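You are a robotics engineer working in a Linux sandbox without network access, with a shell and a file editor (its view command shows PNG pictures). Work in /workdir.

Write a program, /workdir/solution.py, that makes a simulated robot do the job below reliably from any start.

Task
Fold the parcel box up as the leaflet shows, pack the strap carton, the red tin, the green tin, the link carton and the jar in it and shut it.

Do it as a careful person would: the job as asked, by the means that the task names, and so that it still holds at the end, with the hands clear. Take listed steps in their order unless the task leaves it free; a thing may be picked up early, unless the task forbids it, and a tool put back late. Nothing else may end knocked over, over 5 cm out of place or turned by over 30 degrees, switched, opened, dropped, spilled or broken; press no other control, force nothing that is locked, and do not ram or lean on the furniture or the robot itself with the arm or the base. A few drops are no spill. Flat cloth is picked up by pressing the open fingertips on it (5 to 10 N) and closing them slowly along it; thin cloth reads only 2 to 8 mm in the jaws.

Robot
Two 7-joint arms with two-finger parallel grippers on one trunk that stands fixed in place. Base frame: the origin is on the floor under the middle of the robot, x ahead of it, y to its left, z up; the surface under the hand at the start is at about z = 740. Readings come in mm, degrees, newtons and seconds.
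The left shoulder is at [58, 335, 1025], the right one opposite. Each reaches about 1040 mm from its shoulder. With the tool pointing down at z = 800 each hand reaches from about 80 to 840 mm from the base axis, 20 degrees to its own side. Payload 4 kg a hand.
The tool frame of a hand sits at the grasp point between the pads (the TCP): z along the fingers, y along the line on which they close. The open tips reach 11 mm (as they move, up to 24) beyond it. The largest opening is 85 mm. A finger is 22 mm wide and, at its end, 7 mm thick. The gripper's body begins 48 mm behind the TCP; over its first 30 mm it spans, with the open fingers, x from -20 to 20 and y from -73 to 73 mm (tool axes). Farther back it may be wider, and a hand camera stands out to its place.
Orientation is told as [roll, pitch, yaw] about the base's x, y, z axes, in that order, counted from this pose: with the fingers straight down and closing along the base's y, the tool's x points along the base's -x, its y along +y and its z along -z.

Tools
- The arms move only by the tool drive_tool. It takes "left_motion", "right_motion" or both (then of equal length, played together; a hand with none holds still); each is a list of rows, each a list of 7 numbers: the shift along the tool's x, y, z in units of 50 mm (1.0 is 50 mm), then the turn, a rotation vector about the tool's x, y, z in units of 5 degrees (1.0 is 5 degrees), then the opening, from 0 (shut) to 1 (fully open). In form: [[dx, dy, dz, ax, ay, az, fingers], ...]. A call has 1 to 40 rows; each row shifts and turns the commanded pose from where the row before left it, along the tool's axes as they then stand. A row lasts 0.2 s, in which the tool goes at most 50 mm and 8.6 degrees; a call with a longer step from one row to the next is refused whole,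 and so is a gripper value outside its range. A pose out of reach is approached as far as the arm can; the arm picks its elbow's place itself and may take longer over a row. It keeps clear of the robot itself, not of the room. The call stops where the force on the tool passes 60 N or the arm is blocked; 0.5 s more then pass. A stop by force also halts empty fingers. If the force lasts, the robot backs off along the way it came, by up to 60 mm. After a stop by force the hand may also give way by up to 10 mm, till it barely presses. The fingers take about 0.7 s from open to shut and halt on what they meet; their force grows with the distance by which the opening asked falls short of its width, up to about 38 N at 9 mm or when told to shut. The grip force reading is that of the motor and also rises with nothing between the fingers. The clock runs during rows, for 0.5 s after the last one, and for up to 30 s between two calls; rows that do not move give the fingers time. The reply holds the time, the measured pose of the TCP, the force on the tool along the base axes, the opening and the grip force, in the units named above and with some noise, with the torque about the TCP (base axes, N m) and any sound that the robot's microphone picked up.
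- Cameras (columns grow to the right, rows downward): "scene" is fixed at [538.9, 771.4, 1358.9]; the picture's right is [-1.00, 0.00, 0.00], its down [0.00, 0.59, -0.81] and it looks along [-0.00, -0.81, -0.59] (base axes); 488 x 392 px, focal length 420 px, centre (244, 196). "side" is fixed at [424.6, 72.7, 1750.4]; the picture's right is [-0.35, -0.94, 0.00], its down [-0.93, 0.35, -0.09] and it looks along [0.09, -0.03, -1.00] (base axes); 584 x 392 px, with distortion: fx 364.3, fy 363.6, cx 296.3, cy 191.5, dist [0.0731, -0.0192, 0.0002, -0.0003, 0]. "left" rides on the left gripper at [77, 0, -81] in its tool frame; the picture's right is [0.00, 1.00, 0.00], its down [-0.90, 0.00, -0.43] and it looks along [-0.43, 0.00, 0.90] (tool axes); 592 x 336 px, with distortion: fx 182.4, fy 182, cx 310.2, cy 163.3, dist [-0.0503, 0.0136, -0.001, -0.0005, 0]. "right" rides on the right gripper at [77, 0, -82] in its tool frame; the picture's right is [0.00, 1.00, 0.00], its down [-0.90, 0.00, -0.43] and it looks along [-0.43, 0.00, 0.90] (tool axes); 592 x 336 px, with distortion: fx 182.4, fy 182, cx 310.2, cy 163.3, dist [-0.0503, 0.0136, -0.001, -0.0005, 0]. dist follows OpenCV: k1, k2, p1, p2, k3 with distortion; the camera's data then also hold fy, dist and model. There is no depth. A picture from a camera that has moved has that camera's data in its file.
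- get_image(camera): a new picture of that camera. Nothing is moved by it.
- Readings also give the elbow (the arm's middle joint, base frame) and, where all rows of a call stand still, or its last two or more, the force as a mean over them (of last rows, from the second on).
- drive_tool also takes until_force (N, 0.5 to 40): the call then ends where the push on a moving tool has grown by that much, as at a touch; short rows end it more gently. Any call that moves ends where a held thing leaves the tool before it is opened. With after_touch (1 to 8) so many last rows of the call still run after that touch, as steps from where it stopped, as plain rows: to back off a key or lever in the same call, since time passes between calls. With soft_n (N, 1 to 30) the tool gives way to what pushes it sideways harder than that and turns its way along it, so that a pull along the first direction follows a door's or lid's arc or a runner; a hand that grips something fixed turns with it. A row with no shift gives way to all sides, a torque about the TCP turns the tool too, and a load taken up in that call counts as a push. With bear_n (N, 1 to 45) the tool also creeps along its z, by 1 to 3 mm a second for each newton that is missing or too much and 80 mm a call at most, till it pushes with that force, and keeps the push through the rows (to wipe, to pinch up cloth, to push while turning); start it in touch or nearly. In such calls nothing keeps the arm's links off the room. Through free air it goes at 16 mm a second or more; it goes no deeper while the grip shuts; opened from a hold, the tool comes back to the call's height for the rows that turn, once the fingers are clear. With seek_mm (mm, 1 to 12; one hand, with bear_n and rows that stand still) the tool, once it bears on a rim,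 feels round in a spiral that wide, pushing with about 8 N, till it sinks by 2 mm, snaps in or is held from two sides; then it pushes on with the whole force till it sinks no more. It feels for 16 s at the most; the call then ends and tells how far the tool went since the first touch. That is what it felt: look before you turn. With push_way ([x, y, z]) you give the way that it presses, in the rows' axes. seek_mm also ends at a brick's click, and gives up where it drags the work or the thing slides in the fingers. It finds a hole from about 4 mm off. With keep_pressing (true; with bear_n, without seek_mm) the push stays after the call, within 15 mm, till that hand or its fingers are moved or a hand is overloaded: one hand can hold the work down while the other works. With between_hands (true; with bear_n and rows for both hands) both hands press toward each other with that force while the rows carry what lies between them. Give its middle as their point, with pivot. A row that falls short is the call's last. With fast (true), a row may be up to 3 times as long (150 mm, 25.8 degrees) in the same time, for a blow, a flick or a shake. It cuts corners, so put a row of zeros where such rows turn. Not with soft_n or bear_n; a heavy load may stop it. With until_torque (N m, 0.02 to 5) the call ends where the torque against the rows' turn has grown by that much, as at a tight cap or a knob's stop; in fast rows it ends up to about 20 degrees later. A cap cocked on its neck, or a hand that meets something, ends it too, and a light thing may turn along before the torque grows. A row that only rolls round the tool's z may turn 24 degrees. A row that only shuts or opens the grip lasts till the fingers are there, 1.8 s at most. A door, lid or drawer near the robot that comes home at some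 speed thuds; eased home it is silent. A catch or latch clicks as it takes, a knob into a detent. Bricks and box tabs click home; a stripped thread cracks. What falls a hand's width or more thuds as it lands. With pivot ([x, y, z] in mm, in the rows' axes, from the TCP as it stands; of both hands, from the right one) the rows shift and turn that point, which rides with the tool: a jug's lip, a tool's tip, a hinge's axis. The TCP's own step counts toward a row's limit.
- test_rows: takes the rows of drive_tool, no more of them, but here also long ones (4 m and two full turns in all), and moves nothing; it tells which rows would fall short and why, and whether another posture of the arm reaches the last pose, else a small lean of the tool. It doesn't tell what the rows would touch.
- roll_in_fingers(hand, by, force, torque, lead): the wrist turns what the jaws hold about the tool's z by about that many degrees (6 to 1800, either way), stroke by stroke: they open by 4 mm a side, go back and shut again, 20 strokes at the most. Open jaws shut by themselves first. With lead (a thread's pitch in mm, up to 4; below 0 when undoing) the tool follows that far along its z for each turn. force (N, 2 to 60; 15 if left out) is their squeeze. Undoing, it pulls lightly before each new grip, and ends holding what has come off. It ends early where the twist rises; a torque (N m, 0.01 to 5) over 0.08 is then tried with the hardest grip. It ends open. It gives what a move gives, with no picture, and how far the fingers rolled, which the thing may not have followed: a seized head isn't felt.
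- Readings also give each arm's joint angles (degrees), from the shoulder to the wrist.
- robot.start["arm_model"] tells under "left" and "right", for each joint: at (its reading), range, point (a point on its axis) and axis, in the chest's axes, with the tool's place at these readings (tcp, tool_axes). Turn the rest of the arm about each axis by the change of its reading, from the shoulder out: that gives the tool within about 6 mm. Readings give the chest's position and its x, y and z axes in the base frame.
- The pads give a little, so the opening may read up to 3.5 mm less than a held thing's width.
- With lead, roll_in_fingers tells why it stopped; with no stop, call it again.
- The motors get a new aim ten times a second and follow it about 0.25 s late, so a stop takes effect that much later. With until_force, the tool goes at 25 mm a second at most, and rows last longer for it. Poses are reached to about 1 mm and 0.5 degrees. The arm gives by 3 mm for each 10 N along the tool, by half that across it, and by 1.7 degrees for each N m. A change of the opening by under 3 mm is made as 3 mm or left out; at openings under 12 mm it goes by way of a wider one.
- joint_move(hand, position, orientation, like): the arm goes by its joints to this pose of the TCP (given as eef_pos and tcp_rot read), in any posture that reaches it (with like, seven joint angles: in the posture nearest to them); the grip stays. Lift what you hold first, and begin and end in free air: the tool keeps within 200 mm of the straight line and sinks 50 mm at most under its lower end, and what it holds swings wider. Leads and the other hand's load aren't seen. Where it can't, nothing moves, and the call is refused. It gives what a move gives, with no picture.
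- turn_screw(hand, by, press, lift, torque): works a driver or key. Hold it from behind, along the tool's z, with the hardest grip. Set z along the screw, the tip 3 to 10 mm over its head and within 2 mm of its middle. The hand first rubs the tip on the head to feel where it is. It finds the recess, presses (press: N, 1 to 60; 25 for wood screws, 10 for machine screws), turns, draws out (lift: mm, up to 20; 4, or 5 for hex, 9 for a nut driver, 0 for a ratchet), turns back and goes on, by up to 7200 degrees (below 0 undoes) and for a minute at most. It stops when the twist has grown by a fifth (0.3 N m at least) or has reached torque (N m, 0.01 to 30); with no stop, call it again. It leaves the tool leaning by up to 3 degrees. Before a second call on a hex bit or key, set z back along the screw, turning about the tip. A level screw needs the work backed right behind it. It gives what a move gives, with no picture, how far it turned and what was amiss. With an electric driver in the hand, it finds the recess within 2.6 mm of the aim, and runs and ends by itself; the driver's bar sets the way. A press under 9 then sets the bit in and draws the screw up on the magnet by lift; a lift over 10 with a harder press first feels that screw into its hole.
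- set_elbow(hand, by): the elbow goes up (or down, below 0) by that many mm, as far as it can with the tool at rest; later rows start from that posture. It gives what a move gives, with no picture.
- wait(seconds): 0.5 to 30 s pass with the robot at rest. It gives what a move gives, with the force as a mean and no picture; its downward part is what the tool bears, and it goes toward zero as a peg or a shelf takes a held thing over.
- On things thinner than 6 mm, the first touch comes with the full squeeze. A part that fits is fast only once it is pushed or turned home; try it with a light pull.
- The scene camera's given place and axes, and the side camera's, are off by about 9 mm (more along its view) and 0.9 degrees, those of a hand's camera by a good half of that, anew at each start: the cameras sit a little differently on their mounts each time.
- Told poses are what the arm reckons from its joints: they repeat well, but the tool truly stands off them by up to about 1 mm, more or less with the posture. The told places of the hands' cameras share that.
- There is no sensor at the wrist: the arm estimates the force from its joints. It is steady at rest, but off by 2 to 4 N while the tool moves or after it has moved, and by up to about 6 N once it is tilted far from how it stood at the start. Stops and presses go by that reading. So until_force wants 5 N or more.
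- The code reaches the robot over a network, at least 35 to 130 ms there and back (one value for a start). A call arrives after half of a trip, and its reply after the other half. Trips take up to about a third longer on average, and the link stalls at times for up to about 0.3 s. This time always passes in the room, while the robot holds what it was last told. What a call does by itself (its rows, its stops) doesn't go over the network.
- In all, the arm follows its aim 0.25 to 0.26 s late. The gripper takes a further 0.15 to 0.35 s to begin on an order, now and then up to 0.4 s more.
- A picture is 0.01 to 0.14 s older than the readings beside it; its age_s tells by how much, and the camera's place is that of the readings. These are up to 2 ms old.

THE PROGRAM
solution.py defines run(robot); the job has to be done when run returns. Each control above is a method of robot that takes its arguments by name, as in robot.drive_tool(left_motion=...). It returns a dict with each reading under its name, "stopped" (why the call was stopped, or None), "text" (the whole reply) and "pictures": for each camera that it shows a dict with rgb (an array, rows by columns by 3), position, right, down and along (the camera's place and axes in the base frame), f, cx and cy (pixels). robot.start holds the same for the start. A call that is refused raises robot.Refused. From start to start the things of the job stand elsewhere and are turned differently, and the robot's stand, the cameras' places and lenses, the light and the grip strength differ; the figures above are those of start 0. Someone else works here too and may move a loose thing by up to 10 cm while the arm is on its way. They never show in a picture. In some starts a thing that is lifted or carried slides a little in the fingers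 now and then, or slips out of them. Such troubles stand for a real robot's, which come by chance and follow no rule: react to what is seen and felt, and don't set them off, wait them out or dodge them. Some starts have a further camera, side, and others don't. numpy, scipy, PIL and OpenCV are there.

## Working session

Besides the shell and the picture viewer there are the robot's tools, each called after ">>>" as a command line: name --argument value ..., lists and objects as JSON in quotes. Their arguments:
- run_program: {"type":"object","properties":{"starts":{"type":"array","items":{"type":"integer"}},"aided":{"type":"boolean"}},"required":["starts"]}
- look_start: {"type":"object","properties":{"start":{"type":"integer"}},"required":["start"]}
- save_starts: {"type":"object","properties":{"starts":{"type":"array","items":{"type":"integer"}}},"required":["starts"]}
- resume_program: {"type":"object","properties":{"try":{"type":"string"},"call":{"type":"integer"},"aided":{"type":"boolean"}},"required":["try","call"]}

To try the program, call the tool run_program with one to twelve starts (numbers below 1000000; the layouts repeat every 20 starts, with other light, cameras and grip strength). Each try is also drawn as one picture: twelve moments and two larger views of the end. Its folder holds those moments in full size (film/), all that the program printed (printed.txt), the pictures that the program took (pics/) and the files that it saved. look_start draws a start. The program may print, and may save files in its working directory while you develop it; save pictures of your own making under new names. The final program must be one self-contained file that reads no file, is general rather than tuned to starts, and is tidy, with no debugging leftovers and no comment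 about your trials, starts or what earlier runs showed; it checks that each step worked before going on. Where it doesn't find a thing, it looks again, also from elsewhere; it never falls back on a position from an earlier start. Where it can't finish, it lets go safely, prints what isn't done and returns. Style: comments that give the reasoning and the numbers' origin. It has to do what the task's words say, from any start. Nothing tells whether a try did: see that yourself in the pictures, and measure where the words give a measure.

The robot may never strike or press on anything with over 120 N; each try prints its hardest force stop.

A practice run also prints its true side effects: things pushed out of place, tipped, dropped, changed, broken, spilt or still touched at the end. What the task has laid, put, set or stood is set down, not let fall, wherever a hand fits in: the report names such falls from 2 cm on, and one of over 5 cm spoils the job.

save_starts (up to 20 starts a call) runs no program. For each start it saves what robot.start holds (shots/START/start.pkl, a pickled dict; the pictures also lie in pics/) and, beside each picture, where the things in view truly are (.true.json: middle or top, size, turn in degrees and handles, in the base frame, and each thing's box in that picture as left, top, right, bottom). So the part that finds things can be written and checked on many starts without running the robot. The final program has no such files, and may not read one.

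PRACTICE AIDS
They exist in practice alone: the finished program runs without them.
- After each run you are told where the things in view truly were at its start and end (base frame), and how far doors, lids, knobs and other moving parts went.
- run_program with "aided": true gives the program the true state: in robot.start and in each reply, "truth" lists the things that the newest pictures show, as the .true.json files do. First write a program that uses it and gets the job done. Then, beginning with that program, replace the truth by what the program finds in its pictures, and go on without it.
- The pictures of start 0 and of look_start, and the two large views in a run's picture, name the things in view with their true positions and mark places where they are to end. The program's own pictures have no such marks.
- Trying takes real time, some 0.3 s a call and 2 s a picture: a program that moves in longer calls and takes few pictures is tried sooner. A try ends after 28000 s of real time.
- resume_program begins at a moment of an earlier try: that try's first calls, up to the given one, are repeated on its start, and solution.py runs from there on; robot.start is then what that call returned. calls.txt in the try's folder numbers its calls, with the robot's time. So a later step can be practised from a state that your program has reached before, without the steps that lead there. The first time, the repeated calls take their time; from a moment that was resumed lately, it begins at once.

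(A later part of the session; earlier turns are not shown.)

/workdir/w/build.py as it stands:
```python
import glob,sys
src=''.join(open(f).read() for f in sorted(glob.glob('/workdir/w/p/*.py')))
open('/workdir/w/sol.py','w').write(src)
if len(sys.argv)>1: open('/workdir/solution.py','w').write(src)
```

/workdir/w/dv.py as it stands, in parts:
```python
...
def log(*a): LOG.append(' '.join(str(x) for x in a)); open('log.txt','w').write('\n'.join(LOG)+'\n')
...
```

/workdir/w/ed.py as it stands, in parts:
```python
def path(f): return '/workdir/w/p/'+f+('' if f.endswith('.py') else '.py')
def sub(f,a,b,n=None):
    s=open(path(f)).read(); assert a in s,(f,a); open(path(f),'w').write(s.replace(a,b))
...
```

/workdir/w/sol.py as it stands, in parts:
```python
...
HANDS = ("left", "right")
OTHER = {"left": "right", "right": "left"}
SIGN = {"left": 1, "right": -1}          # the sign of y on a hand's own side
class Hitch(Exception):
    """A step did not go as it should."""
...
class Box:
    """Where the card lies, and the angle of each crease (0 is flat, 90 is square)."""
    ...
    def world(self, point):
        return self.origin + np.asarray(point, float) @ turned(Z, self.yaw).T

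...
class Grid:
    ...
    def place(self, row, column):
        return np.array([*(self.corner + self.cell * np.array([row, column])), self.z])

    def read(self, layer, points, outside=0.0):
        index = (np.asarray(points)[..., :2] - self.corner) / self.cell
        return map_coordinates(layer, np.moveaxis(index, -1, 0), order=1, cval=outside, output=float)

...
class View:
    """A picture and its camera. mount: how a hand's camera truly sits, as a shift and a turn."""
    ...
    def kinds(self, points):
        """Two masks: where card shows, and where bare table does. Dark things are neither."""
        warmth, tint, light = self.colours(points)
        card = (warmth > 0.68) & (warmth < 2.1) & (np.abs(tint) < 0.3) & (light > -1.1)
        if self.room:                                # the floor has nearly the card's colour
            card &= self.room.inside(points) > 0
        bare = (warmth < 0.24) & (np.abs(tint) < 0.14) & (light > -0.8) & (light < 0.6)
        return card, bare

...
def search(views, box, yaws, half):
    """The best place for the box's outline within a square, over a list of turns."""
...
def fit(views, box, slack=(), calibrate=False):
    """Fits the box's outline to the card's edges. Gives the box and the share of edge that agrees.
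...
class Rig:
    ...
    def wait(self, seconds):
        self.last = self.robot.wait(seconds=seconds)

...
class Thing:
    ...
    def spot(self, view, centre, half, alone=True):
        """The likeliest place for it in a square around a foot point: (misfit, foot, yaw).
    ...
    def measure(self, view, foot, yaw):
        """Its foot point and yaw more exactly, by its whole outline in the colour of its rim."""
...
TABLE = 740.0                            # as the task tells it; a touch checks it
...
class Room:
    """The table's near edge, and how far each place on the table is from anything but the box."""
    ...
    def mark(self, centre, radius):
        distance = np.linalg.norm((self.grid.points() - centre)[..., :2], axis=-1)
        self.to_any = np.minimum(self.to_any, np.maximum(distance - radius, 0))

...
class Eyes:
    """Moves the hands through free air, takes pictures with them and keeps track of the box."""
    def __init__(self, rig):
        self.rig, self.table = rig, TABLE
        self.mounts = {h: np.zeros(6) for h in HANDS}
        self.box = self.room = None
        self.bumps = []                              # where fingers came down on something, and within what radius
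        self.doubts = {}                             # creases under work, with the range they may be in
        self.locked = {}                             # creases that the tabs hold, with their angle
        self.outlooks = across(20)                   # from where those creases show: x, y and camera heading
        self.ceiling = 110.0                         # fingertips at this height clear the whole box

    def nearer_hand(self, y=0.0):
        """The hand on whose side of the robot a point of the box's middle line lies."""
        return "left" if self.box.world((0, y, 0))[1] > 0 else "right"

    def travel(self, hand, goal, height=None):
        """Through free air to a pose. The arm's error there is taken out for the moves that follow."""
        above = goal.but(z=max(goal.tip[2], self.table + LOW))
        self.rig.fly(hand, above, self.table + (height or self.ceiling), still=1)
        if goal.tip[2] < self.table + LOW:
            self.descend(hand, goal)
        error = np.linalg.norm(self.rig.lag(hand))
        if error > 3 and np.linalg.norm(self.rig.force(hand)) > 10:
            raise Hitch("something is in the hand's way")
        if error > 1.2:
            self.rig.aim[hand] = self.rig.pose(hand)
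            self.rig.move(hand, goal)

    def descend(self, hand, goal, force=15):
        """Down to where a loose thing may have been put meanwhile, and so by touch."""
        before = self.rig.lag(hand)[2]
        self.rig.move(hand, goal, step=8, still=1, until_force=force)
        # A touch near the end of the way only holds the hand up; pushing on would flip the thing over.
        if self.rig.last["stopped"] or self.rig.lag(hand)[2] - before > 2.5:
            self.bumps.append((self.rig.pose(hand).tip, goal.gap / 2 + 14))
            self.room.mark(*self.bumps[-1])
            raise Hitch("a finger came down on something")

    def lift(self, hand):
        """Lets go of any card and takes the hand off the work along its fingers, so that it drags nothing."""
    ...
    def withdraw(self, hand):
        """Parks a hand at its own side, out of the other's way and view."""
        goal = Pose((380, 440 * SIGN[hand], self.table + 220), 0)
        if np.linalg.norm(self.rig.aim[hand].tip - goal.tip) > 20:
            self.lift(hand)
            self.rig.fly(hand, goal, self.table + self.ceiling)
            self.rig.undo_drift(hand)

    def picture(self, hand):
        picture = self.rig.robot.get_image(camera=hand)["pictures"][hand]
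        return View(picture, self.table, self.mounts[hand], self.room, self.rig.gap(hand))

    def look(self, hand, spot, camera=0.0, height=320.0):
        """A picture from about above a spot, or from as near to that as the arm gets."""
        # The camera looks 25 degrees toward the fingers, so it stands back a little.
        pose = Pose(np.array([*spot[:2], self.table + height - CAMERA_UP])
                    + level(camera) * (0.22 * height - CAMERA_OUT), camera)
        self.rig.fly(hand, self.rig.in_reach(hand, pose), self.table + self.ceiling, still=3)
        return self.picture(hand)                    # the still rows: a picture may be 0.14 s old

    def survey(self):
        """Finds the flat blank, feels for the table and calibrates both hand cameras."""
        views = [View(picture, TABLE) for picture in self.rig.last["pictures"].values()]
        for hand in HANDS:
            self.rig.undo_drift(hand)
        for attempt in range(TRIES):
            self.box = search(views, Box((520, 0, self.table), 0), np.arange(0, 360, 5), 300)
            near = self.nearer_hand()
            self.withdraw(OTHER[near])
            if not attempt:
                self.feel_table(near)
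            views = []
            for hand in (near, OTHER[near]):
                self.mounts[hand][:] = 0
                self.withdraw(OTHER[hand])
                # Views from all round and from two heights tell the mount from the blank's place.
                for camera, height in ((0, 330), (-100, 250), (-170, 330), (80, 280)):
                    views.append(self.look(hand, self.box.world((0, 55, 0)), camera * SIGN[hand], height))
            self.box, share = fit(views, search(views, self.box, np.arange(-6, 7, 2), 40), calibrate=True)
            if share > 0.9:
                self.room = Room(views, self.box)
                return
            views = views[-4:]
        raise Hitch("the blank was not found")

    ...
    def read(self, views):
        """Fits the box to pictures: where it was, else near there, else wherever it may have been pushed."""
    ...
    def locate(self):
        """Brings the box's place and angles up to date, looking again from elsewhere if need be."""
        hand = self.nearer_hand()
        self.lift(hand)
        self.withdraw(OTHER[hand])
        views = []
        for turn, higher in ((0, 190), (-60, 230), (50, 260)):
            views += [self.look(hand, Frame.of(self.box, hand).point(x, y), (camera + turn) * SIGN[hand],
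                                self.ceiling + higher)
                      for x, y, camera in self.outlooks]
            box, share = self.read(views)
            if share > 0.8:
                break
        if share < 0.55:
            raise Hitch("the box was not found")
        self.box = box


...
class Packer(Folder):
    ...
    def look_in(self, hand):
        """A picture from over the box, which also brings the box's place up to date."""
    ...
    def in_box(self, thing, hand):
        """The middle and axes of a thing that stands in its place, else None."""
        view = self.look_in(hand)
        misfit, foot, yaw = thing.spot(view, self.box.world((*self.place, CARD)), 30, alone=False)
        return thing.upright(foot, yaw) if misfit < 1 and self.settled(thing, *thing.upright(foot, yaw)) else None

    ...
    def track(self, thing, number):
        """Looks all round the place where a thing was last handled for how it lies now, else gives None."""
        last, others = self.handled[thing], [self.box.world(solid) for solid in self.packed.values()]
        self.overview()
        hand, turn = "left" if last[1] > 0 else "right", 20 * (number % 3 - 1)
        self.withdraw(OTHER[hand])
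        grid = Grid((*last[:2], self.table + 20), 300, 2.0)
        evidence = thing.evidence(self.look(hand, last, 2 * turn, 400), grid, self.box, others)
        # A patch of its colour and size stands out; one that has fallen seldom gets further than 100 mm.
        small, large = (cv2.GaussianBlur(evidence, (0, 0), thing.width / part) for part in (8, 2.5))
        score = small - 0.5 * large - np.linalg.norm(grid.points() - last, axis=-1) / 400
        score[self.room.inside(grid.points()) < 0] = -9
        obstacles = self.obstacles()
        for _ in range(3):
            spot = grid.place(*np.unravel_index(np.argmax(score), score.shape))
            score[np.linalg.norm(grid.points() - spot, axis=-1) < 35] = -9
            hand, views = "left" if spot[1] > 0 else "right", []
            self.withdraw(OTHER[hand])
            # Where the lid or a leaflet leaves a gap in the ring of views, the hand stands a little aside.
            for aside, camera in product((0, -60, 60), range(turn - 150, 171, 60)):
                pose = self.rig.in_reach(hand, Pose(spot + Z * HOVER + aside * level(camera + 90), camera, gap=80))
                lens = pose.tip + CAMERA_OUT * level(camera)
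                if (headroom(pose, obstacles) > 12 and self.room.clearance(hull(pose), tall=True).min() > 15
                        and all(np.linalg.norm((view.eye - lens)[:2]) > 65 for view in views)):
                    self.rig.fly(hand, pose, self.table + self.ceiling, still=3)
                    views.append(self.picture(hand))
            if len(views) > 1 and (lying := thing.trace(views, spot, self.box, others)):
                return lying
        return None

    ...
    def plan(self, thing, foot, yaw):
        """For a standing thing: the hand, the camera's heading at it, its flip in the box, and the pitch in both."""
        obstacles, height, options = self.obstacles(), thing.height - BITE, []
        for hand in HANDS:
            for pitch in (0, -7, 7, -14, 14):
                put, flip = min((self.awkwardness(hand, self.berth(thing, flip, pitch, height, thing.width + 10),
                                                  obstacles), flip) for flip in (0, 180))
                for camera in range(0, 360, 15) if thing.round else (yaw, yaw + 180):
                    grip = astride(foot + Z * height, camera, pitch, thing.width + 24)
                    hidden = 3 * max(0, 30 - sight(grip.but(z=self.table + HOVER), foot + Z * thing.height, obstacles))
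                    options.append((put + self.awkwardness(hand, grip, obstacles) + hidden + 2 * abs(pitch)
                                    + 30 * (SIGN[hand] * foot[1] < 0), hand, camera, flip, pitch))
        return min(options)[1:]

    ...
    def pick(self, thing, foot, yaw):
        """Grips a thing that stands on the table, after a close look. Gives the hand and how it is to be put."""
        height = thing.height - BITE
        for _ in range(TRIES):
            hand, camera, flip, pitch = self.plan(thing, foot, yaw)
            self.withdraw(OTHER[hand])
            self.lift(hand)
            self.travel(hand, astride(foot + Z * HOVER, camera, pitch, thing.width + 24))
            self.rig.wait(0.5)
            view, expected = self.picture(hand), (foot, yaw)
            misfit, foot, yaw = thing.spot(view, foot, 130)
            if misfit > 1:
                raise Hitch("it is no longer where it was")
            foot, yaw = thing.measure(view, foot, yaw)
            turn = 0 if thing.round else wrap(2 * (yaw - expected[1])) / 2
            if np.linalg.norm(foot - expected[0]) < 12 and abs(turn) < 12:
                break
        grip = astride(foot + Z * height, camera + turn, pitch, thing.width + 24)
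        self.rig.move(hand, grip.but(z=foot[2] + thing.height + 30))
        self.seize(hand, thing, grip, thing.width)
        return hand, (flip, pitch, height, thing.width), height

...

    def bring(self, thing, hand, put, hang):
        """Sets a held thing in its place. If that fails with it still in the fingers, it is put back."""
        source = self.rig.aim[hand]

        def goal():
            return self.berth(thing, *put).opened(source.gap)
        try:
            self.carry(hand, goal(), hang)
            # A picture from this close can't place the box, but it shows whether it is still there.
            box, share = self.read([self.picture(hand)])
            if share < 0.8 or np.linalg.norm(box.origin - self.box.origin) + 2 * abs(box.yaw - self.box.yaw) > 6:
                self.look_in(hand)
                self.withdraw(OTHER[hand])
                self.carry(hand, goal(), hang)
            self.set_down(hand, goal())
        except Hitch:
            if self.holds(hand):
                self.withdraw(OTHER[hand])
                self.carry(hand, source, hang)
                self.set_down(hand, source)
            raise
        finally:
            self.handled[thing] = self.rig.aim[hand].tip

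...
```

View /tmp/v.png

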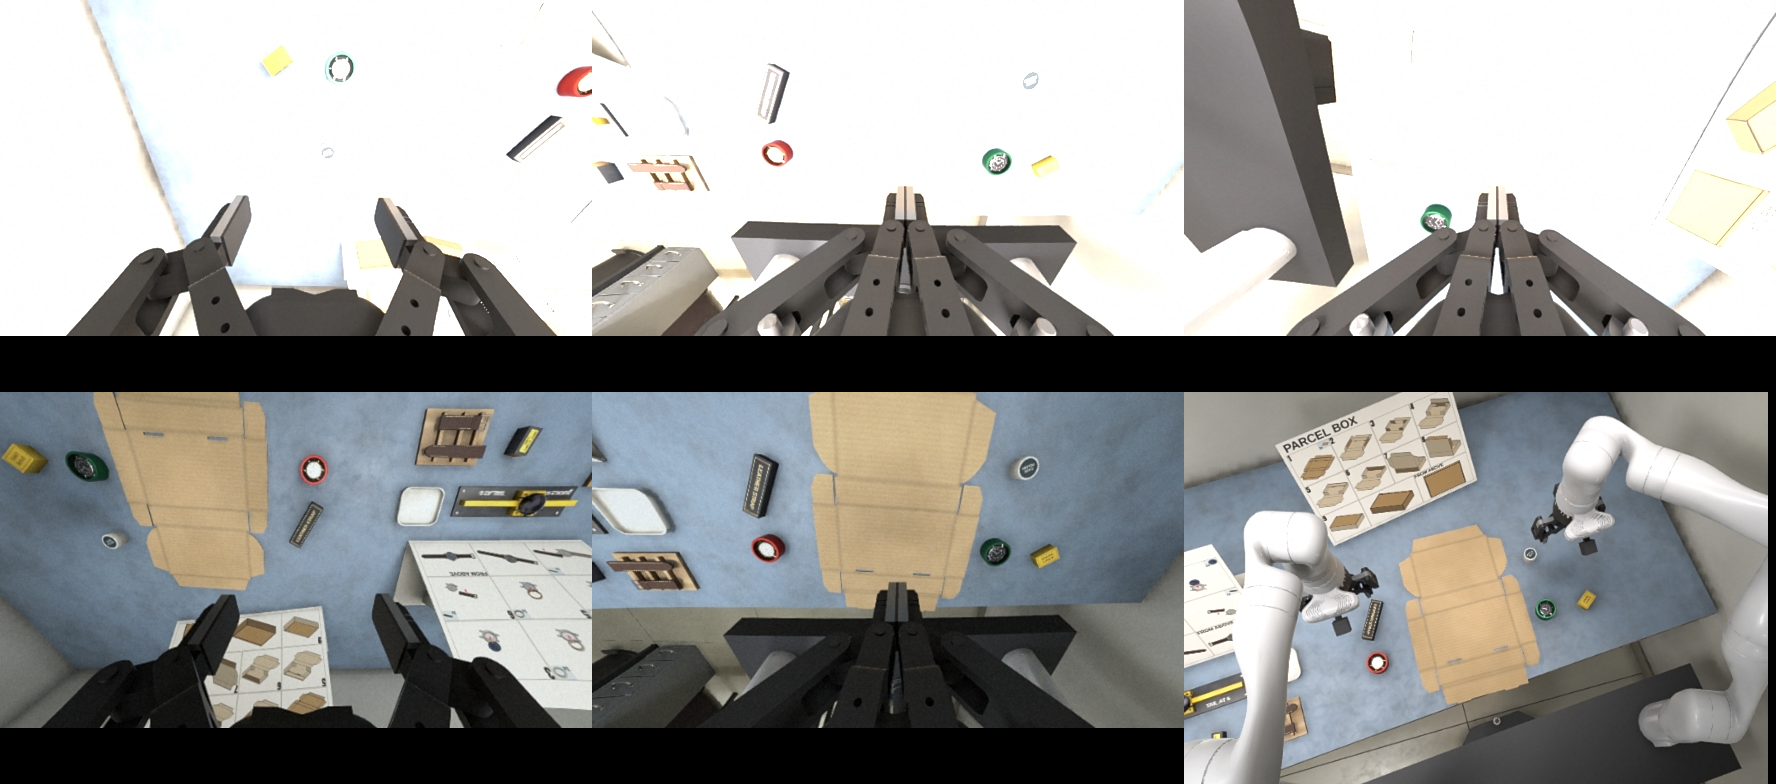

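```bash
cd /workdir/w; cat ed.py; cat > /tmp/e1.py <<'E'
import sys; sys.path.insert(0,'/workdir/w')
from ed import *
sub('d_job','''        self.box = self.room = None
''','''        self.sighted = HANDS                         # the hands whose cameras are of use
        self.box = self.room = None
''')
sub('d_job','''    def travel(self, hand, goal''','''    def seeing(self, hand):
        """The hand that does the looking for this one."""
        return hand if hand in self.sighted else OTHER[hand]

    def travel(self, hand, goal''')
sub('d_job','''            self.room.mark(*self.bumps[-1])
''','''            if self.room:
                self.room.mark(*self.bumps[-1])
''')
sub('d_job','''    def survey(self):
        """Finds the flat blank, feels for the table and calibrates both hand cameras."""
''','''    def calibrate(self, views):
        """Fits the flat blank and the cameras' mounts to pictures."""
        for view in views:
            view.mount[:] = 0
        return fit(views, search(views, self.box, np.arange(-6, 7, 2), 40), calibrate=True)

    def survey(self):
        """Finds the flat blank, feels for the table and calibrates the hand cameras."""
''')
sub('d_job','''            views = []
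            for hand in (near, OTHER[near]):
                self.mounts[hand][:] = 0
                self.withdraw(OTHER[hand])
                # Views from all round and from two heights tell the mount from the blank's place.
                for camera, height in ((0, 330), (-100, 250), (-170, 330), (80, 280)):
                    views.append(self.look(hand, self.box.world((0, 55, 0)), camera * SIGN[hand], height))
            self.box, share = fit(views, search(views, self.box, np.arange(-6, 7, 2), 40), calibrate=True)
            if share > 0.9:
                self.room = Room(views, self.box)
                return
            views = views[-4:]
''','''            seen = {}
            for hand in (near, OTHER[near]):
                self.withdraw(OTHER[hand])
                # Views from all round and from two heights tell the mount from the blank's place.
                seen[hand] = [self.look(hand, self.box.world((0, 55, 0)), camera * SIGN[hand], height)
                              for camera, height in ((0, 330), (-100, 250), (-170, 330), (80, 280))]
            # If one camera still doesn't show the card's edge at the second go, the other has to do.
            self.sighted = [hand for hand in seen if self.calibrate(seen[hand])[1] > 0.85]
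            views = [view for hand in self.sighted or seen for view in seen[hand]]
            self.box, share = self.calibrate(views)
            if share > 0.9 and len(self.sighted) >= (1 if attempt else 2):
                self.room = Room(views, self.box)
                return
''')
sub('d_job','''        for hand in HANDS:
            self.withdraw(OTHER[hand])
            views += [self.look(hand, self.box.world((0, 50, 0)) + Y * SIGN[hand] * out, camera * SIGN[hand], 380)
''','''        for hand, sign in zip(map(self.seeing, HANDS), SIGN.values()):
            self.withdraw(OTHER[hand])
            views += [self.look(hand, self.box.world((0, 50, 0)) + Y * sign * out, camera * sign, 380)
''')
sub('d_job','''        hand = self.nearer_hand()
        self.lift(hand)
''','''        hand = self.seeing(self.nearer_hand())
        self.lift(hand)
''')
sub('f_pack','''        for hand in HANDS:
            self.withdraw(OTHER[hand])
            # From this height the fingertips clear the standing leaflets, which are 265 mm high.
            self.views += [self.look(hand, (x, SIGN[hand] * (y - 50 * abs(aside))),
                                     SIGN[hand] * (camera + 40 * aside), 400)
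''','''        for hand, sign in zip(map(self.seeing, HANDS), SIGN.values()):
            self.withdraw(OTHER[hand])
            # From this height the fingertips clear the standing leaflets, which are 265 mm high.
            self.views += [self.look(hand, (x, sign * (y - 50 * abs(aside))), sign * (camera + 40 * aside), 400)
''')
sub('f_pack','''        view = self.look_in(hand)
''','''        view = self.look_in(self.seeing(hand))
''')
sub('f_pack','''        hand, turn = "left" if last[1] > 0 else "right", 20 * (number % 3 - 1)
''','''        hand, turn = self.seeing("left" if last[1] > 0 else "right"), 20 * (number % 3 - 1)
''')
sub('f_pack','''            hand, views = "left" if spot[1] > 0 else "right", []
''','''            hand, views = self.seeing("left" if spot[1] > 0 else "right"), []
''')
sub('f_pack','''                                    + 30 * (SIGN[hand] * foot[1] < 0), hand, camera, flip, pitch))
''','''                                    + 30 * (SIGN[hand] * foot[1] < 0) + 60 * (hand not in self.sighted),
                                    hand, camera, flip, pitch))
''')
sub('f_pack','''            self.rig.wait(0.5)
            view, expected = self.picture(hand), (foot, yaw)
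            misfit, foot, yaw = thing.spot(view, foot, 130)
            if misfit > 1:
                raise Hitch("it is no longer where it was")
            foot, yaw = thing.measure(view, foot, yaw)
''','''            expected = foot, yaw
            if hand in self.sighted:
                self.rig.wait(0.5)
                view = self.picture(hand)
                misfit, foot, yaw = thing.spot(view, foot, 130)
                if misfit > 1:
                    raise Hitch("it is no longer where it was")
                foot, yaw = thing.measure(view, foot, yaw)
''')
sub('f_pack','''            # A picture from this close can't place the box, but it shows whether it is still there.
            box, share = self.read([self.picture(hand)])
            if share < 0.8 or np.linalg.norm(box.origin - self.box.origin) + 2 * abs(box.yaw - self.box.yaw) > 6:
                self.look_in(hand)
''','''            if hand in self.sighted and self.box_has_moved(hand):
                self.look_in(hand)
''')
sub('f_pack','''    def bring(self, thing''','''    def box_has_moved(self, hand):
        """A picture from close over the box can't place it, but it shows whether it is still there."""
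        box, share = self.read([self.picture(hand)])
        return share < 0.8 or np.linalg.norm(box.origin - self.box.origin) + 2 * abs(box.yaw - self.box.yaw) > 6

    def bring(self, thing''')
E
python3 /tmp/e1.py; python3 build.py; awk 'length>120' sol.py; ls *.py | tr '\n' ' '; cat dev.py | head -60
```

```text
def path(f): return '/workdir/w/p/'+f+('' if f.endswith('.py') else '.py')
def sub(f,a,b,n=None):
    s=open(path(f)).read(); assert a in s,(f,a); open(path(f),'w').write(s.replace(a,b))
def block(f,a,z,new):
    s=open(path(f)).read(); i=s.index(a); j=s.index(z,i+1) if z else len(s); open(path(f),'w').write(s[:i]+new+s[j:])
build.py cov.py cs.py dark.py dev.py dv.py e1.py ed.py ex.py ex2.py gd.py j6.py jarset.py jj.py js.py jt.py jt2.py jt3.py jv.py jv2.py lifts.py mont.py ortho.py outl.py ov.py rb.py rd.py rd2.py rd3.py rect.py sc.py show.py sol.py sol_141.py sol_156.py t.py t135.py t154.py t2.py t3.py t4.py t5.py t6.py t7.py t8.py tb.py tc.py up.py x50.py import numpy as np, pickle, time
from scipy.spatial.transform import Rotation as Rot, Slerp
np.set_printoptions(precision=1,suppress=True,linewidth=200)
R0=np.diag([-1.,1,-1])
def rpy2R(r): return Rot.from_euler('xyz',r,degrees=True).as_matrix()@R0
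def R2rpy(R): return Rot.from_matrix(R@R0).as_euler('xyz',degrees=True)
def rot(axis,deg):
    a=np.array(axis,float); return Rot.from_rotvec(a/np.linalg.norm(a)*np.radians(deg)).as_matrix()
X,Y,Z=np.eye(3)
class Rig:
    def __init__(s,robot):
        s.r=robot; s.last=robot.start; s.cmd={}; s.g={}; s.n=0
        for h in ('left','right'):
            s.sync(h); s.g[h]=min(1,s.last[h+'_finger_gap']/85.)
    def pose(s,h): return np.array(s.last[h+'_eef_pos'],float),rpy2R(s.last[h+'_tcp_rot'])
    def sync(s,h): s.cmd[h]=s.pose(h)
    def force(s,h): return np.array(s.last.get(h+'_mean force',s.last[h+'_ft_force']))
    def rows(s,h,way,step,turn):
        p,R=s.cmd[h]; g=s.g[h]; segs=[]
        for w in way:
            q=np.array(w[0],float) if w[0] is not None else p; Q=w[1] if len(w)>1 and w[1] is not None else R; k=w[2] if len(w)>2 and w[2] is not None else g
            n=max(1,int(np.ceil(max(np.linalg.norm(q-p)/step,np.degrees(Rot.from_matrix(R.T@Q).magnitude())/turn)-1e-6)))
            segs.append((p,R,g,q,Q,k,n)); p,R,g=q,Q,k
        return segs
    def go(s,left=None,right=None,step=40,turn=8,still=0,**kw):
        W={h:w for h,w in (('left',left),('right',right)) if w is not None}
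        S={h:s.rows(h,w,step,turn) for h,w in W.items()}
        m=max(len(v) for v in S.values()); rows={h:[] for h in W}
        for i in range(m):
            n=max(v[i][6] for v in S.values() if i<len(v))
            for h,v in S.items():
                if i>=len(v): rows[h]+=[[0,0,0,0,0,0,v[-1][5]]]*n; continue
                p,R,g,q,Q,k,_=v[i]; rv=Rot.from_matrix(R.T@Q).as_rotvec()/n
                for j in range(n):
                    Rj=R@Rot.from_rotvec(rv*j).as_matrix()
                    rows[h].append([float(a) for a in (*(Rj.T@(q-p)/n/50),*(np.degrees(rv)/5),k)])
        for h,v in S.items():
            rows[h]+=[[0,0,0,0,0,0,v[-1][5]]]*still
            s.cmd[h]=(v[-1][3],v[-1][4]); s.g[h]=v[-1][5]
        N=len(next(iter(rows.values())))
        for i in range(0,N,40):
            s.last=s.r.drive_tool(**{h+'_motion':r[i:i+40] for h,r in rows.items()},**kw); s.n+=1
            extra=[l for l in s.last['text'].split('\n') if not l.startswith(('time_s','left_','right_','chest','left joints','right joints'))]
            if extra: print('  TXT',extra)
            if s.last['stopped']:
                for h in W: s.sync(h)
                if 'left the tool' in s.last['stopped']: return s.go(**{h:[(v[-1][3],v[-1][4],v[-1][5])] for h,v in S.items()},step=step,turn=turn,still=still,**kw)
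                break
        return s.last
    def jm(s,h,p,R,**kw):
        s.last=s.r.joint_move(hand=h,position=[float(a) for a in p],orientation=[float(a) for a in R2rpy(R)],**kw); s.sync(h); s.n+=1
    def pic(s,c,name=None):
        r=s.r.get_image(camera=c); s.n+=1; s.truth=r.get('truth'); p=r['pictures'][c]
        if name: pickle.dump(dict(p,pose={h:s.pose(h) for h in ('left','right')},truth=s.truth),open(name+'.pkl','wb'))
        return p
    def say(s,tag=''):
        print(tag,s.n,'t',s.last['time_s'],*[f"{h[0]}: err{s.pose(h)[0]-s.cmd[h][0]} z{s.pose(h)[0][2]:.1f} F{s.force(h)} g{s.last[h+'_finger_gap']}" for h in ('left','right')], s.last.get('sound',''))
LOC={'left side':(-128.1,0),'right side':(128.1,0),'front wall':(0,-90.9),'back wall':(0,90.9)}
def angles(truth):
    return {t['name'][11:]:t['now'] for t in truth if 'moves' in t}
```

```bash
cd /workdir/w; cat ../runs/156_start138/pics/011_left.json | head -40 | tr -d '\n '; echo; cat > oe.py <<'E'
import sys,glob,json,time,numpy as np
from PIL import Image
from multiprocessing import Pool
from sol import *
def load(f):
    d=json.load(open(f[:-4]+'.json')); d['rgb']=np.array(Image.open(f).convert('RGB')); return d
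def one(d):
    fs=sorted(glob.glob(d+'/pics/*.png'),key=lambda f:int(f.split('/')[-1].split('_')[0]))
    st=[f for f in fs if '/000_' in f]; rest=[f for f in fs if '/000_' not in f][:8]
    if len(rest)<8: return d,None
    e=Eyes(None); t=time.time()
    e.box=search([View(load(f),TABLE) for f in st],Box((520,0,TABLE),0),np.arange(0,360,5),300)
    seen={h:[View(load(f),TABLE,e.mounts[h]) for f in rest if f.endswith(h+'.png')] for h in HANDS}
    s=[];m=[]
    for h in HANDS:
        b,sh=e.calibrate(seen[h]); s.append(round(sh,3)); m.append((b,e.mounts[h].copy()))
    b,sh=e.calibrate(seen['left']+seen['right'])
    return d,s,round(sh,3),[(round(float(np.linalg.norm(x.origin-b.origin)),1),round(x.yaw-b.yaw,2),round(float(np.linalg.norm((mm-e.mounts[h])[:3])),1)) for (x,mm),h in zip(m,HANDS)],round(time.time()-t)
if __name__=='__main__':
    for r in Pool(4).imap(one,sorted(glob.glob('../runs/141_*')+glob.glob('../runs/149_*')+glob.glob('../runs/156_*'))): print(*r)
E
nproc; OMP_NUM_THREADS=1 python3 oe.py
```

```text
{"position":[542.7,3.8,1071.0],"right":[0.0025,-1.0,0.0018],"down":[-0.9043,-0.0015,0.4269],"along":[-0.4269,-0.0027,-0.9043],"f":182.4,"cx":310.2,"cy":163.3,"fy":182.0,"dist":[-0.0503,0.0136,-0.001,-0.0005,0],"model":"radial","age_s":0.049}
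2
../runs/141_start100 [np.float64(0.996), np.float64(1.0)] 0.996 [(0.5, 0.06, 0.2), (0.8, 0.01, 0.8)] 3
../runs/141_start101 [np.float64(1.0), np.float64(0.994)] 0.998 [(0.5, -0.11, 0.5), (0.5, -0.02, 0.4)] 3
../runs/141_start103 [np.float64(0.971), np.float64(0.98)] 0.973 [(0.3, 0.36, 0.8), (0.4, -0.52, 0.8)] 3
../runs/141_start122 [np.float64(0.998), np.float64(1.0)] 1.0 [(0.4, 0.24, 0.7), (0.2, 0.09, 0.2)] 3
../runs/141_start92 [np.float64(0.998), np.float64(0.996)] 0.994 [(0.4, -0.09, 0.3), (0.7, 0.09, 0.4)] 3
../runs/141_start93 [np.float64(0.998), np.float64(0.998)] 0.999 [(0.4, -0.12, 0.1), (0.7, -0.01, 0.5)] 3
../runs/141_start94 [np.float64(1.0), np.float64(0.998)] 0.966 [(1.9, 0.73, 1.4), (1.1, 0.24, 0.3)] 3
../runs/141_start95 [np.float64(1.0), np.float64(1.0)] 0.996 [(0.9, -0.19, 0.8), (0.3, -0.37, 0.9)] 3
../runs/141_start96 [np.float64(1.0), np.float64(0.998)] 0.998 [(0.5, 0.01, 0.7), (0.7, -0.29, 0.4)] 3
../runs/141_start97 [np.float64(0.998), np.float64(0.998)] 0.999 [(0.6, 0.25, 0.5), (0.7, 0.14, 0.2)] 3
../runs/141_start98 [np.float64(0.998), np.float64(1.0)] 0.998 [(0.3, 0.12, 0.5), (0.1, -0.3, 0.5)] 3
../runs/141_start99 [np.float64(0.985), np.float64(0.996)] 0.987 [(0.9, 0.35, 0.6), (1.1, -0.26, 0.4)] 3
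../runs/149_start116 [np.float64(1.0), np.float64(0.998)] 0.999 [(0.5, 0.2, 0.5), (0.5, -0.18, 0.1)] 3
../runs/149_start117 [np.float64(1.0), np.float64(1.0)] 1.0 [(0.6, 0.17, 0.6), (0.3, 0.12, 0.5)] 3
../runs/149_start118 [np.float64(1.0), np.float64(1.0)] 0.999 [(0.9, 0.32, 0.8), (0.6, -0.23, 0.3)] 3
../runs/149_start119 [np.float64(0.988), np.float64(0.994)] 0.99 [(0.0, 0.31, 0.5), (0.3, -0.11, 0.4)] 3
../runs/149_start120 [np.float64(0.998), np.float64(1.0)] 0.972 [(0.7, -0.13, 0.4), (2.1, 0.05, 2.1)] 3
../runs/149_start121 [np.float64(0.992), np.float64(0.996)] 0.979 [(0.9, 0.06, 1.0), (1.5, -0.12, 2.2)] 3
../runs/149_start123 [np.float64(0.97), np.float64(0.978)] 0.972 [(0.4, -0.15, 0.4), (0.4, 0.11, 0.2)] 3
../runs/149_start124 [np.float64(1.0), np.float64(0.996)] 0.994 [(0.4, -0.17, 0.1), (1.3, 0.43, 1.6)] 3
../runs/149_start125 [np.float64(1.0), np.float64(0.996)] 0.998 [(0.3, -0.15, 0.3), (0.4, -0.06, 0.3)] 3
../runs/149_start126 [np.float64(0.994), np.float64(0.998)] 0.996 [(0.7, 0.16, 0.6), (0.9, -0.07, 1.1)] 3
../runs/149_start127 [np.float64(0.989), np.float64(0.989)] 0.993 [(0.8, 0.26, 0.5), (0.7, -0.2, 0.8)] 3
../runs/149_start128 [np.float64(1.0), np.float64(1.0)] 0.977 [(1.2, 0.55, 2.2), (1.3, 0.52, 1.4)] 3
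../runs/156_start129 [np.float64(1.0), np.float64(0.998)] 0.987 [(0.4, 0.59, 0.6), (1.9, 0.78, 2.0)] 3
../runs/156_start130 [np.float64(1.0), np.float64(1.0)] 0.999 [(0.5, 0.01, 0.1), (0.6, 0.07, 0.2)] 2
../runs/156_start131 [np.float64(0.994), np.float64(0.992)] 0.994 [(0.3, -0.22, 0.3), (0.5, 0.35, 0.6)] 3
../runs/156_start132 [np.float64(1.0), np.float64(0.998)] 0.997 [(0.5, 0.07, 0.1), (0.4, -0.06, 0.6)] 3
../runs/156_start133 [np.float64(1.0), np.float64(1.0)] 0.998 [(0.5, 0.18, 0.3), (0.7, 0.39, 0.6)] 3
../runs/156_start134 [np.float64(0.998), np.float64(0.998)] 0.997 [(0.5, -0.22, 0.3), (0.4, -0.24, 0.4)] 3
../runs/156_start135 [np.float64(0.998), np.float64(0.998)] 0.996 [(0.8, -0.19, 0.6), (0.9, 0.5, 0.8)] 3
../runs/156_start136 [np.float64(0.998), np.float64(1.0)] 0.998 [(0.8, 0.5, 1.0), (0.9, -0.51, 1.5)] 3
../runs/156_start137 [np.float64(0.998), np.float64(1.0)] 0.996 [(0.9, 0.4, 0.2), (1.2, 0.61, 0.9)] 3
../runs/156_start138 [np.float64(1.0), 0.0] 0.464 [(0.0, -0.0, 0.0), (52.2, -7.01, 0.0)] 2
../runs/156_start139 [np.float64(0.998), np.float64(0.994)] 0.998 [(0.5, -0.14, 0.3), (0.4, 0.21, 0.3)] 2
../runs/156_start142 [np.float64(1.0), np.float64(1.0)] 0.998 [(0.4, 0.07, 0.4), (0.4, -0.11, 0.3)] 2
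```

```bash
cd /workdir/w; cat >> dv.py <<'E'
def whiteout(j,hand):
    "one hand camera is overexposed"
    spy=j.spy; r=spy.r; log('WHITE',hand)
    def wash(p): return dict(p,rgb=np.clip(np.asarray(p['rgb'],float)*2.6,0,255).astype(np.uint8))
    j.rig.last['pictures'][hand]=wash(j.rig.last['pictures'][hand])
    class W:
        def __getattr__(s,k):
            f=getattr(r,k)
            if k!='get_image': return f
            def g(**kw):
                x=f(**kw)
                if kw['camera']==hand: x['pictures'][hand]=wash(x['pictures'][hand])
                return x
            return g
    spy.r=W()
E
./mk "" "" ""; cat lq
```

```text
#!/bin/bash
# short logs of run N: only trouble, with the step it belongs to
for d in $(ls -d /workdir/runs/$1*); do echo "== $d"; python3 - $d <<'F'
import sys,re
step=None;last=''
for l in open(sys.argv[1]+'/log.txt').read().split('\n'):
    if l.startswith('STEP'): step=l; continue
    if 'held thing left the tool' in l and step and 'packing' not in step: continue
    if 'hardest press' in l and 'leant' not in l and 'stopped' not in l: continue
    if 'as far as the arm can: row 1' in l and 'stopped' not in l or 'changed by as much as was asked' in l or 'heard: click' in l: continue
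    bad=any(k in l for k in('HITCH','RETRY','FAILED','TXT','END'))
    m=re.search(r'share ([\d.]+) box .* err \[\s*(\S+)\s+(\S+)\s*\] (\S+)',l)
    if m and 'packing' not in (step or '') and (float(m[1])<0.85 or max(abs(float(m[2])),abs(float(m[3])))>3 or abs(float(m[4]))>1.5): bad=True
    m=re.search(r'inbox \S+ (\w+) off \[\s*(\S+)\s+(\S+)\s*\]',l)
    if m and (m[1]!='True' or max(abs(float(m[2])),abs(float(m[3])))>4): bad=True
    if bad:
        if step and 'END' not in l: print(step); step=None
        if 'RETRY' in l and last: print(last[:150])
        print(re.sub(r'File "/workdir/w/sol.py", ','',l)[:260]); last=''
    elif l.strip(): last=l
F
done
```

>>> run_program --starts '[135,138]' --aided true

```text
start 135: the program ran to its end; ended at 1350 s after 566 calls; force stops 0; side effects: none; picture: runs/157_start135/film.png
truly, at the start (base frame, mm): parcel box middle [437.0, 56.0, 741.0], turned -95.0 degrees; strap carton middle [599.0, 277.0, 749.0], turned -159.0 degrees; parcel box inside top [439.0, 56.0, 743.0], turned -95.0 degrees; red tin middle [541.0, 365.0, 752.0], turned 39.0 degrees; green tin middle [501.0, -251.0, 752.0], turned 12.0 degrees; link carton middle [364.0, -200.0, 749.0], turned -8.0 degrees; jar middle [454.0, -135.0, 754.0], turned 7.0 degrees; parcel box right back ear middle [515.0, -79.0, 741.0], turned to 0.0 degrees (shut 90.0, open 0.0); parcel box right lid wing middle [604.0, -78.0, 741.0], turned to 0.0 degrees (shut 90.0, open 0.0); parcel box right side middle [425.0, -71.0, 741.0], turned to 0.0 degrees (shut 90.0, open 0.0); parcel box left side middle [450.0, 184.0, 741.0], turned to 0.0 degrees (shut 90.0, open 0.0); parcel box left back ear middle [539.0, 175.0, 741.0], turned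 to 0.0 degrees (shut 90.0, open 0.0); parcel box left front ear middle [357.0, 193.0, 741.0], turned to -0.0 degrees (shut 90.0, open 0.0); parcel box right front ear middle [333.0, -62.0, 741.0], turned to -0.0 degrees (shut 90.0, open 0.0); parcel box left lid wing middle [627.0, 157.0, 741.0], turned to 0.0 degrees (shut 90.0, open 0.0); parcel box back wall middle [528.0, 48.0, 741.0], turned to -0.0 degrees (shut 90.0, open 0.0)
truly, at the end (base frame, mm): parcel box middle [419.0, 27.0, 741.0], turned -90.0 degrees; strap carton middle [397.0, 67.0, 752.0], turned 90.0 degrees; parcel box inside top [421.0, 27.0, 743.0], turned -90.0 degrees; red tin middle [444.0, 78.0, 755.0], turned 58.0 degrees; green tin middle [446.0, -22.0, 755.0], turned -6.0 degrees; link carton middle [394.0, -25.0, 752.0], turned 0.0 degrees; jar middle [451.0, 27.0, 757.0], turned 36.0 degrees; tail strap middle [377.0, 511.0, 759.0], turned -90.0 degrees; buckle strap middle [333.0, 513.0, 759.0], turned -90.0 degrees; strap rest middle [355.0, 510.0, 748.0], turned -90.0 degrees; dish middle [480.0, 475.0, 747.0], turned -90.0 degrees; sanding block middle [360.0, 640.0, 751.0], turned -10.0 degrees; deep steel case middle [472.0, 700.0, 768.0], turned -90.0 degrees; parcel box left side middle [419.0, 134.0, 763.0], turned to 89.9 degrees (shut 90.0, open 0.0); parcel box left lid wing middle [424.0, 128.0, 765.0], turned to 93.0 degrees (shut 90.0, open 0.0); watch leaflet middle [654.0, 680.0, 873.0], turned -90.0 degrees
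truly, parts that move: parcel box right back ear turns from 90 (shut) to 0 (open) degrees: 0 at the start, -42.5 to 144.3 on the way, 89.3 at the end; parcel box right lid wing turns from 90 (shut) to 0 (open) degrees: 0 at the start, 0 to 161.6 on the way, 94.3 at the end; parcel box right side turns from 90 (shut) to 0 (open) degrees: 0 at the start, 0 to 150.1 on the way, 89.7 at the end; parcel box left side turns from 90 (shut) to 0 (open) degrees: 0 at the start, 0 to 148.6 on the way, 89.9 at the end; parcel box left back ear turns from 90 (shut) to 0 (open) degrees: 0 at the start, -36.5 to 141.8 on the way, 89.4 at the end; parcel box left front ear turns from 90 (shut) to 0 (open) degrees: -0 at the start, -36.5 to 144 on the way, 89.5 at the end; parcel box right front ear turns from 90 (shut) to 0 (open) degrees: -0 at the start, -42.6 to 142.1 on the way, 89.5 at the end; parcel box left lid wing turns from 90 (shut) to 0 (open) degrees: 0 at the start, 0 to 159.3 on the way, 93 at the end
packing the red tin: stopped in row 7 (left hand): the held thing left the tool; the commanded pose is now the measured one

start 138: the program ran to its end; ended at 1304 s after 563 calls; force stops 0; side effects: none; picture: runs/157_start138/film.png
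truly, at the start (base frame, mm): parcel box middle [413.0, 12.0, 741.0], turned -94.0 degrees; strap carton middle [520.0, 236.0, 749.0], turned 150.0 degrees; parcel box inside top [415.0, 12.0, 743.0], turned -94.0 degrees; red tin middle [411.0, 252.0, 752.0], turned 150.0 degrees; green tin middle [400.0, -180.0, 752.0], turned -93.0 degrees; link carton middle [390.0, -287.0, 749.0], turned -56.0 degrees; jar middle [548.0, -195.0, 754.0], turned 113.0 degrees; parcel box right back ear middle [493.0, -123.0, 741.0], turned to 0.0 degrees (shut 90.0, open 0.0); parcel box right lid wing middle [583.0, -120.0, 741.0], turned to 0.0 degrees (shut 90.0, open 0.0); parcel box right side middle [404.0, -116.0, 741.0], turned to 0.0 degrees (shut 90.0, open 0.0); parcel box left back ear middle [513.0, 132.0, 741.0], turned to 0.0 degrees (shut 90.0, open 0.0); parcel box left side middle [423.0, 140.0, 741.0], turned to 0.0 degrees (shut 90.0, open 0.0); parcel box right front ear middle [311.0, -108.0, 741.0], turned to -0.0 degrees (shut 90.0, open 0.0); parcel box left lid wing middle [601.0, 116.0, 741.0], turned to 0.0 degrees (shut 90.0, open 0.0); parcel box back wall middle [504.0, 5.0, 741.0], turned to -0.0 degrees (shut 90.0, open 0.0); parcel box left front ear middle [331.0, 147.0, 741.0], turned to -0.0 degrees (shut 90.0, open 0.0)
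truly, at the end (base frame, mm): parcel box middle [414.0, 6.0, 741.0], turned -89.0 degrees; strap carton middle [391.0, 45.0, 752.0], turned 92.0 degrees; parcel box inside top [416.0, 6.0, 743.0], turned -89.0 degrees; red tin middle [438.0, 56.0, 755.0], turned 166.0 degrees; green tin middle [442.0, -44.0, 755.0], turned -31.0 degrees; link carton middle [389.0, -46.0, 752.0], turned 2.0 degrees; jar middle [447.0, 5.0, 757.0], turned 70.0 degrees; tail strap middle [377.0, 511.0, 759.0], turned -90.0 degrees; buckle strap middle [333.0, 513.0, 759.0], turned -90.0 degrees; strap rest middle [355.0, 510.0, 748.0], turned -90.0 degrees; dish middle [480.0, 475.0, 747.0], turned -90.0 degrees; sanding block middle [360.0, 640.0, 751.0], turned -10.0 degrees; deep steel case middle [472.0, 700.0, 768.0], turned -90.0 degrees; watch leaflet middle [653.0, 680.0, 873.0], turned -90.0 degrees; parcel box left side middle [413.0, 113.0, 763.0], turned to 89.9 degrees (shut 90.0, open 0.0); parcel box left lid wing middle [418.0, 108.0, 765.0], turned to 90.7 degrees (shut 90.0, open 0.0)
truly, parts that move: parcel box right back ear turns from 90 (shut) to 0 (open) degrees: 0 at the start, -41.1 to 142.9 on the way, 89.4 at the end; parcel box right lid wing turns from 90 (shut) to 0 (open) degrees: 0 at the start, 0 to 157.3 on the way, 91.4 at the end; parcel box right side turns from 90 (shut) to 0 (open) degrees: 0 at the start, 0 to 149.8 on the way, 90.1 at the end; parcel box left back ear turns from 90 (shut) to 0 (open) degrees: 0 at the start, -41.2 to 144.6 on the way, 89.4 at the end; parcel box left side turns from 90 (shut) to 0 (open) degrees: 0 at the start, 0 to 149.8 on the way, 89.9 at the end; parcel box right front ear turns from 90 (shut) to 0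 (open) degrees: -0 at the start, -41.2 to 145.2 on the way, 89.5 at the end; parcel box left lid wing turns from 90 (shut) to 0 (open) degrees: 0 at the start, 0 to 156 on the way, 90.7 at the end; parcel box back wall turns from 90 (shut) to 0 (open) degrees: -0 at the start, -0 to 90.6 on the way, 87.3 at the end
```

```bash
cd /workdir/w; ./lq 157; grep -A60 "packing the strap" ../runs/157_start138/log.txt | cut -c1-170 | grep -v TXT | head -60
```

```text
== /workdir/runs/157_start135
STEP 15 call 398 t=975 packing the red tin []
   TXT 407 stopped in row 7 (left hand): the held thing left the tool; the commanded pose is now the measured one
 HITCH stopped in row 7 (left hand): the held thing left the tool; the commanded pose is now the measured one ['line 1798, in bring', 'line 1769, in carry', 'line 566, in fly']
  pic55 n412 share 1.00 box [417.2  24.4] 268.9 err [0.4 0.8] 0.1
 RETRY 1
END 1350.2
== /workdir/runs/157_start138
END 1303.9
STEP 14 call 393 t=954 packing the strap carton []
  find [522.6 234. ] 150 err [ 2.6 -2. ] 0 tilt 0 z 0
  plan [522.6 234. ] ('left', 330.0, 0, 0)
  measure pic58 [519.8 235.5] 151 err [-0.2 -0.5] 1 tilt 0 z 0
  seize left [-230.9  110.9    5. ] cam 331 lean [ 0. -0.] w 28 room 51
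  bring [ 0.  0.  5. 28.] gap 28 room 4
  pic59 n419 share 1.00 box [412.9  18.8] 270.6 err [14.8 -0. ] -0.6 FE+=95(90)
  pic60 n421 share 0.98 box [412.5   3.5] 270.8 err [-0.5  0.5] -0.8 FE+=95(90)
  pic61 n429 share 0.99 box [412.7   3.7] 270.7 err [-0.3  0.3] -0.7 FE+=95(90)
  inbox pic61 True off [1.4 0.8] 0 tilt 0
STEP 15 call 429 t=1027 packing the red tin []
  find [416.6 250. ] 0 err [ 5.6 -2. ] 0 tilt 0 z 0
  plan [416.6 250. ] ('left', 345, 0, 0)
  measure pic62 [410.5 252. ] 0 err [-0.5 -0. ] 0 tilt 0 z 0
  seize left [-248.3    0.8   10. ] cam 345 lean [ 0. -0.] w 51 room 70
  bring [ 0.  0. 10. 51.] gap 50 room 13
  pic63 n441 share 0.99 box [413.1   3.3] 270.6 err [-0.7 -0.1] -0.6
  pic64 n448 share 0.99 box [412.5   3.5] 270.7 err [-0.5  0.5] -0.7 FE+=95(90)
  inbox pic64 True off [0.8 1.1] 0 tilt 0
STEP 16 call 448 t=1057 packing the green tin []
  find [ 404.5 -181.4] 0 err [ 4.5 -1.4] 0 tilt 0 z 0
  plan [ 404.5 -181.4] ('left', 300, 0, 0)
  measure pic65 [ 399.7 -179.7] 0 err [-0.3  0.3] 0 tilt 0 z 0
  seize left [183. -15.  10.] cam 300 lean [ 0. -0.] w 51 room 35
  bring [ 0.  0. 10. 51.] gap 51 room 13
  pic66 n460 share 1.00 box [412.2   2.1] 270.9 err [-1.9  0.9] -0.9 FE+=95(90) BE+=79(85)
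  pic67 n466 share 1.00 box [412.7   3.8] 270.7 err [-0.2  0.3] -0.7 FE+=95(90)
  inbox pic67 True off [1.1 0.7] 0 tilt 0
STEP 17 call 466 t=1086 packing the link carton []
  find [ 390.  -285.6] 126 err [0.  1.4] 2 tilt 0 z 0
  plan [ 390.  -285.6] ('left', 306.0, 0, -7)
  measure pic68 [ 389.3 -286.9] 124 err [-0.7  0.1] 0 tilt 0 z 0
  seize left [290.4 -26.8   5. ] cam 304 lean [-4.   5.8] w 28 room 121
  bring [ 0. -7.  5. 28.] gap 28 room 10
  pic69 n478 share 0.81 box [412.4   2.6] 271.1 err [-1.4  0.6] -1.1 FE+=95(90) BE+=79(85)
  pic70 n485 share 0.99 box [412.8   3.5] 270.7 err [-0.5  0.2] -0.7 FE+=95(90)
  inbox pic70 True off [ 0.2 -0.5] 0 tilt 0
STEP 18 call 485 t=1121 packing the jar []
  find [ 548.4 -193. ] 0 err [0.4 2. ] 0 tilt 0 z 0
  plan [ 548.4 -193. ] ('left', 315, 0, -7)
  measure pic71 [ 547.4 -194.7] 0 err [-0.6  0.3] 0 tilt 0 z 0
  seize left [200.  132.1  14. ] cam 315 lean [-4.9  4.9] w 33 room 26
  bring [ 0. -7. 14. 33.] gap 33 room 8
  pic72 n496 share 1.00 box [412.2   3.7] 270.6 err [-0.3  0.8] -0.6 BE+=79(85)
  pic73 n502 share 0.99 box [412.8   3.5] 270.7 err [-0.5  0.2] -0.7 FE+=95(90)
  inbox pic73 True off [-0.1  0.2] 0 tilt 0
STEP 19 call 502 t=1153 shutting the lid []
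  pic76 n521 share 0.88 box [414.6   4.3] 271.6 err [-0.8 -1.6] -0.6 back=48 lid=37(35)
  pic79 n550 share 0.98 box [415.4   6.3] 271.6 err [ 0.3 -1.4] -0.6 back=85(87) lid=93(96) flap=63
  pic82 n562 share 0.99 box [415.5   6. ] 271.7 err [-0.  -1.5] -0.7 back=85(87) lid=93(96) flap=63
```

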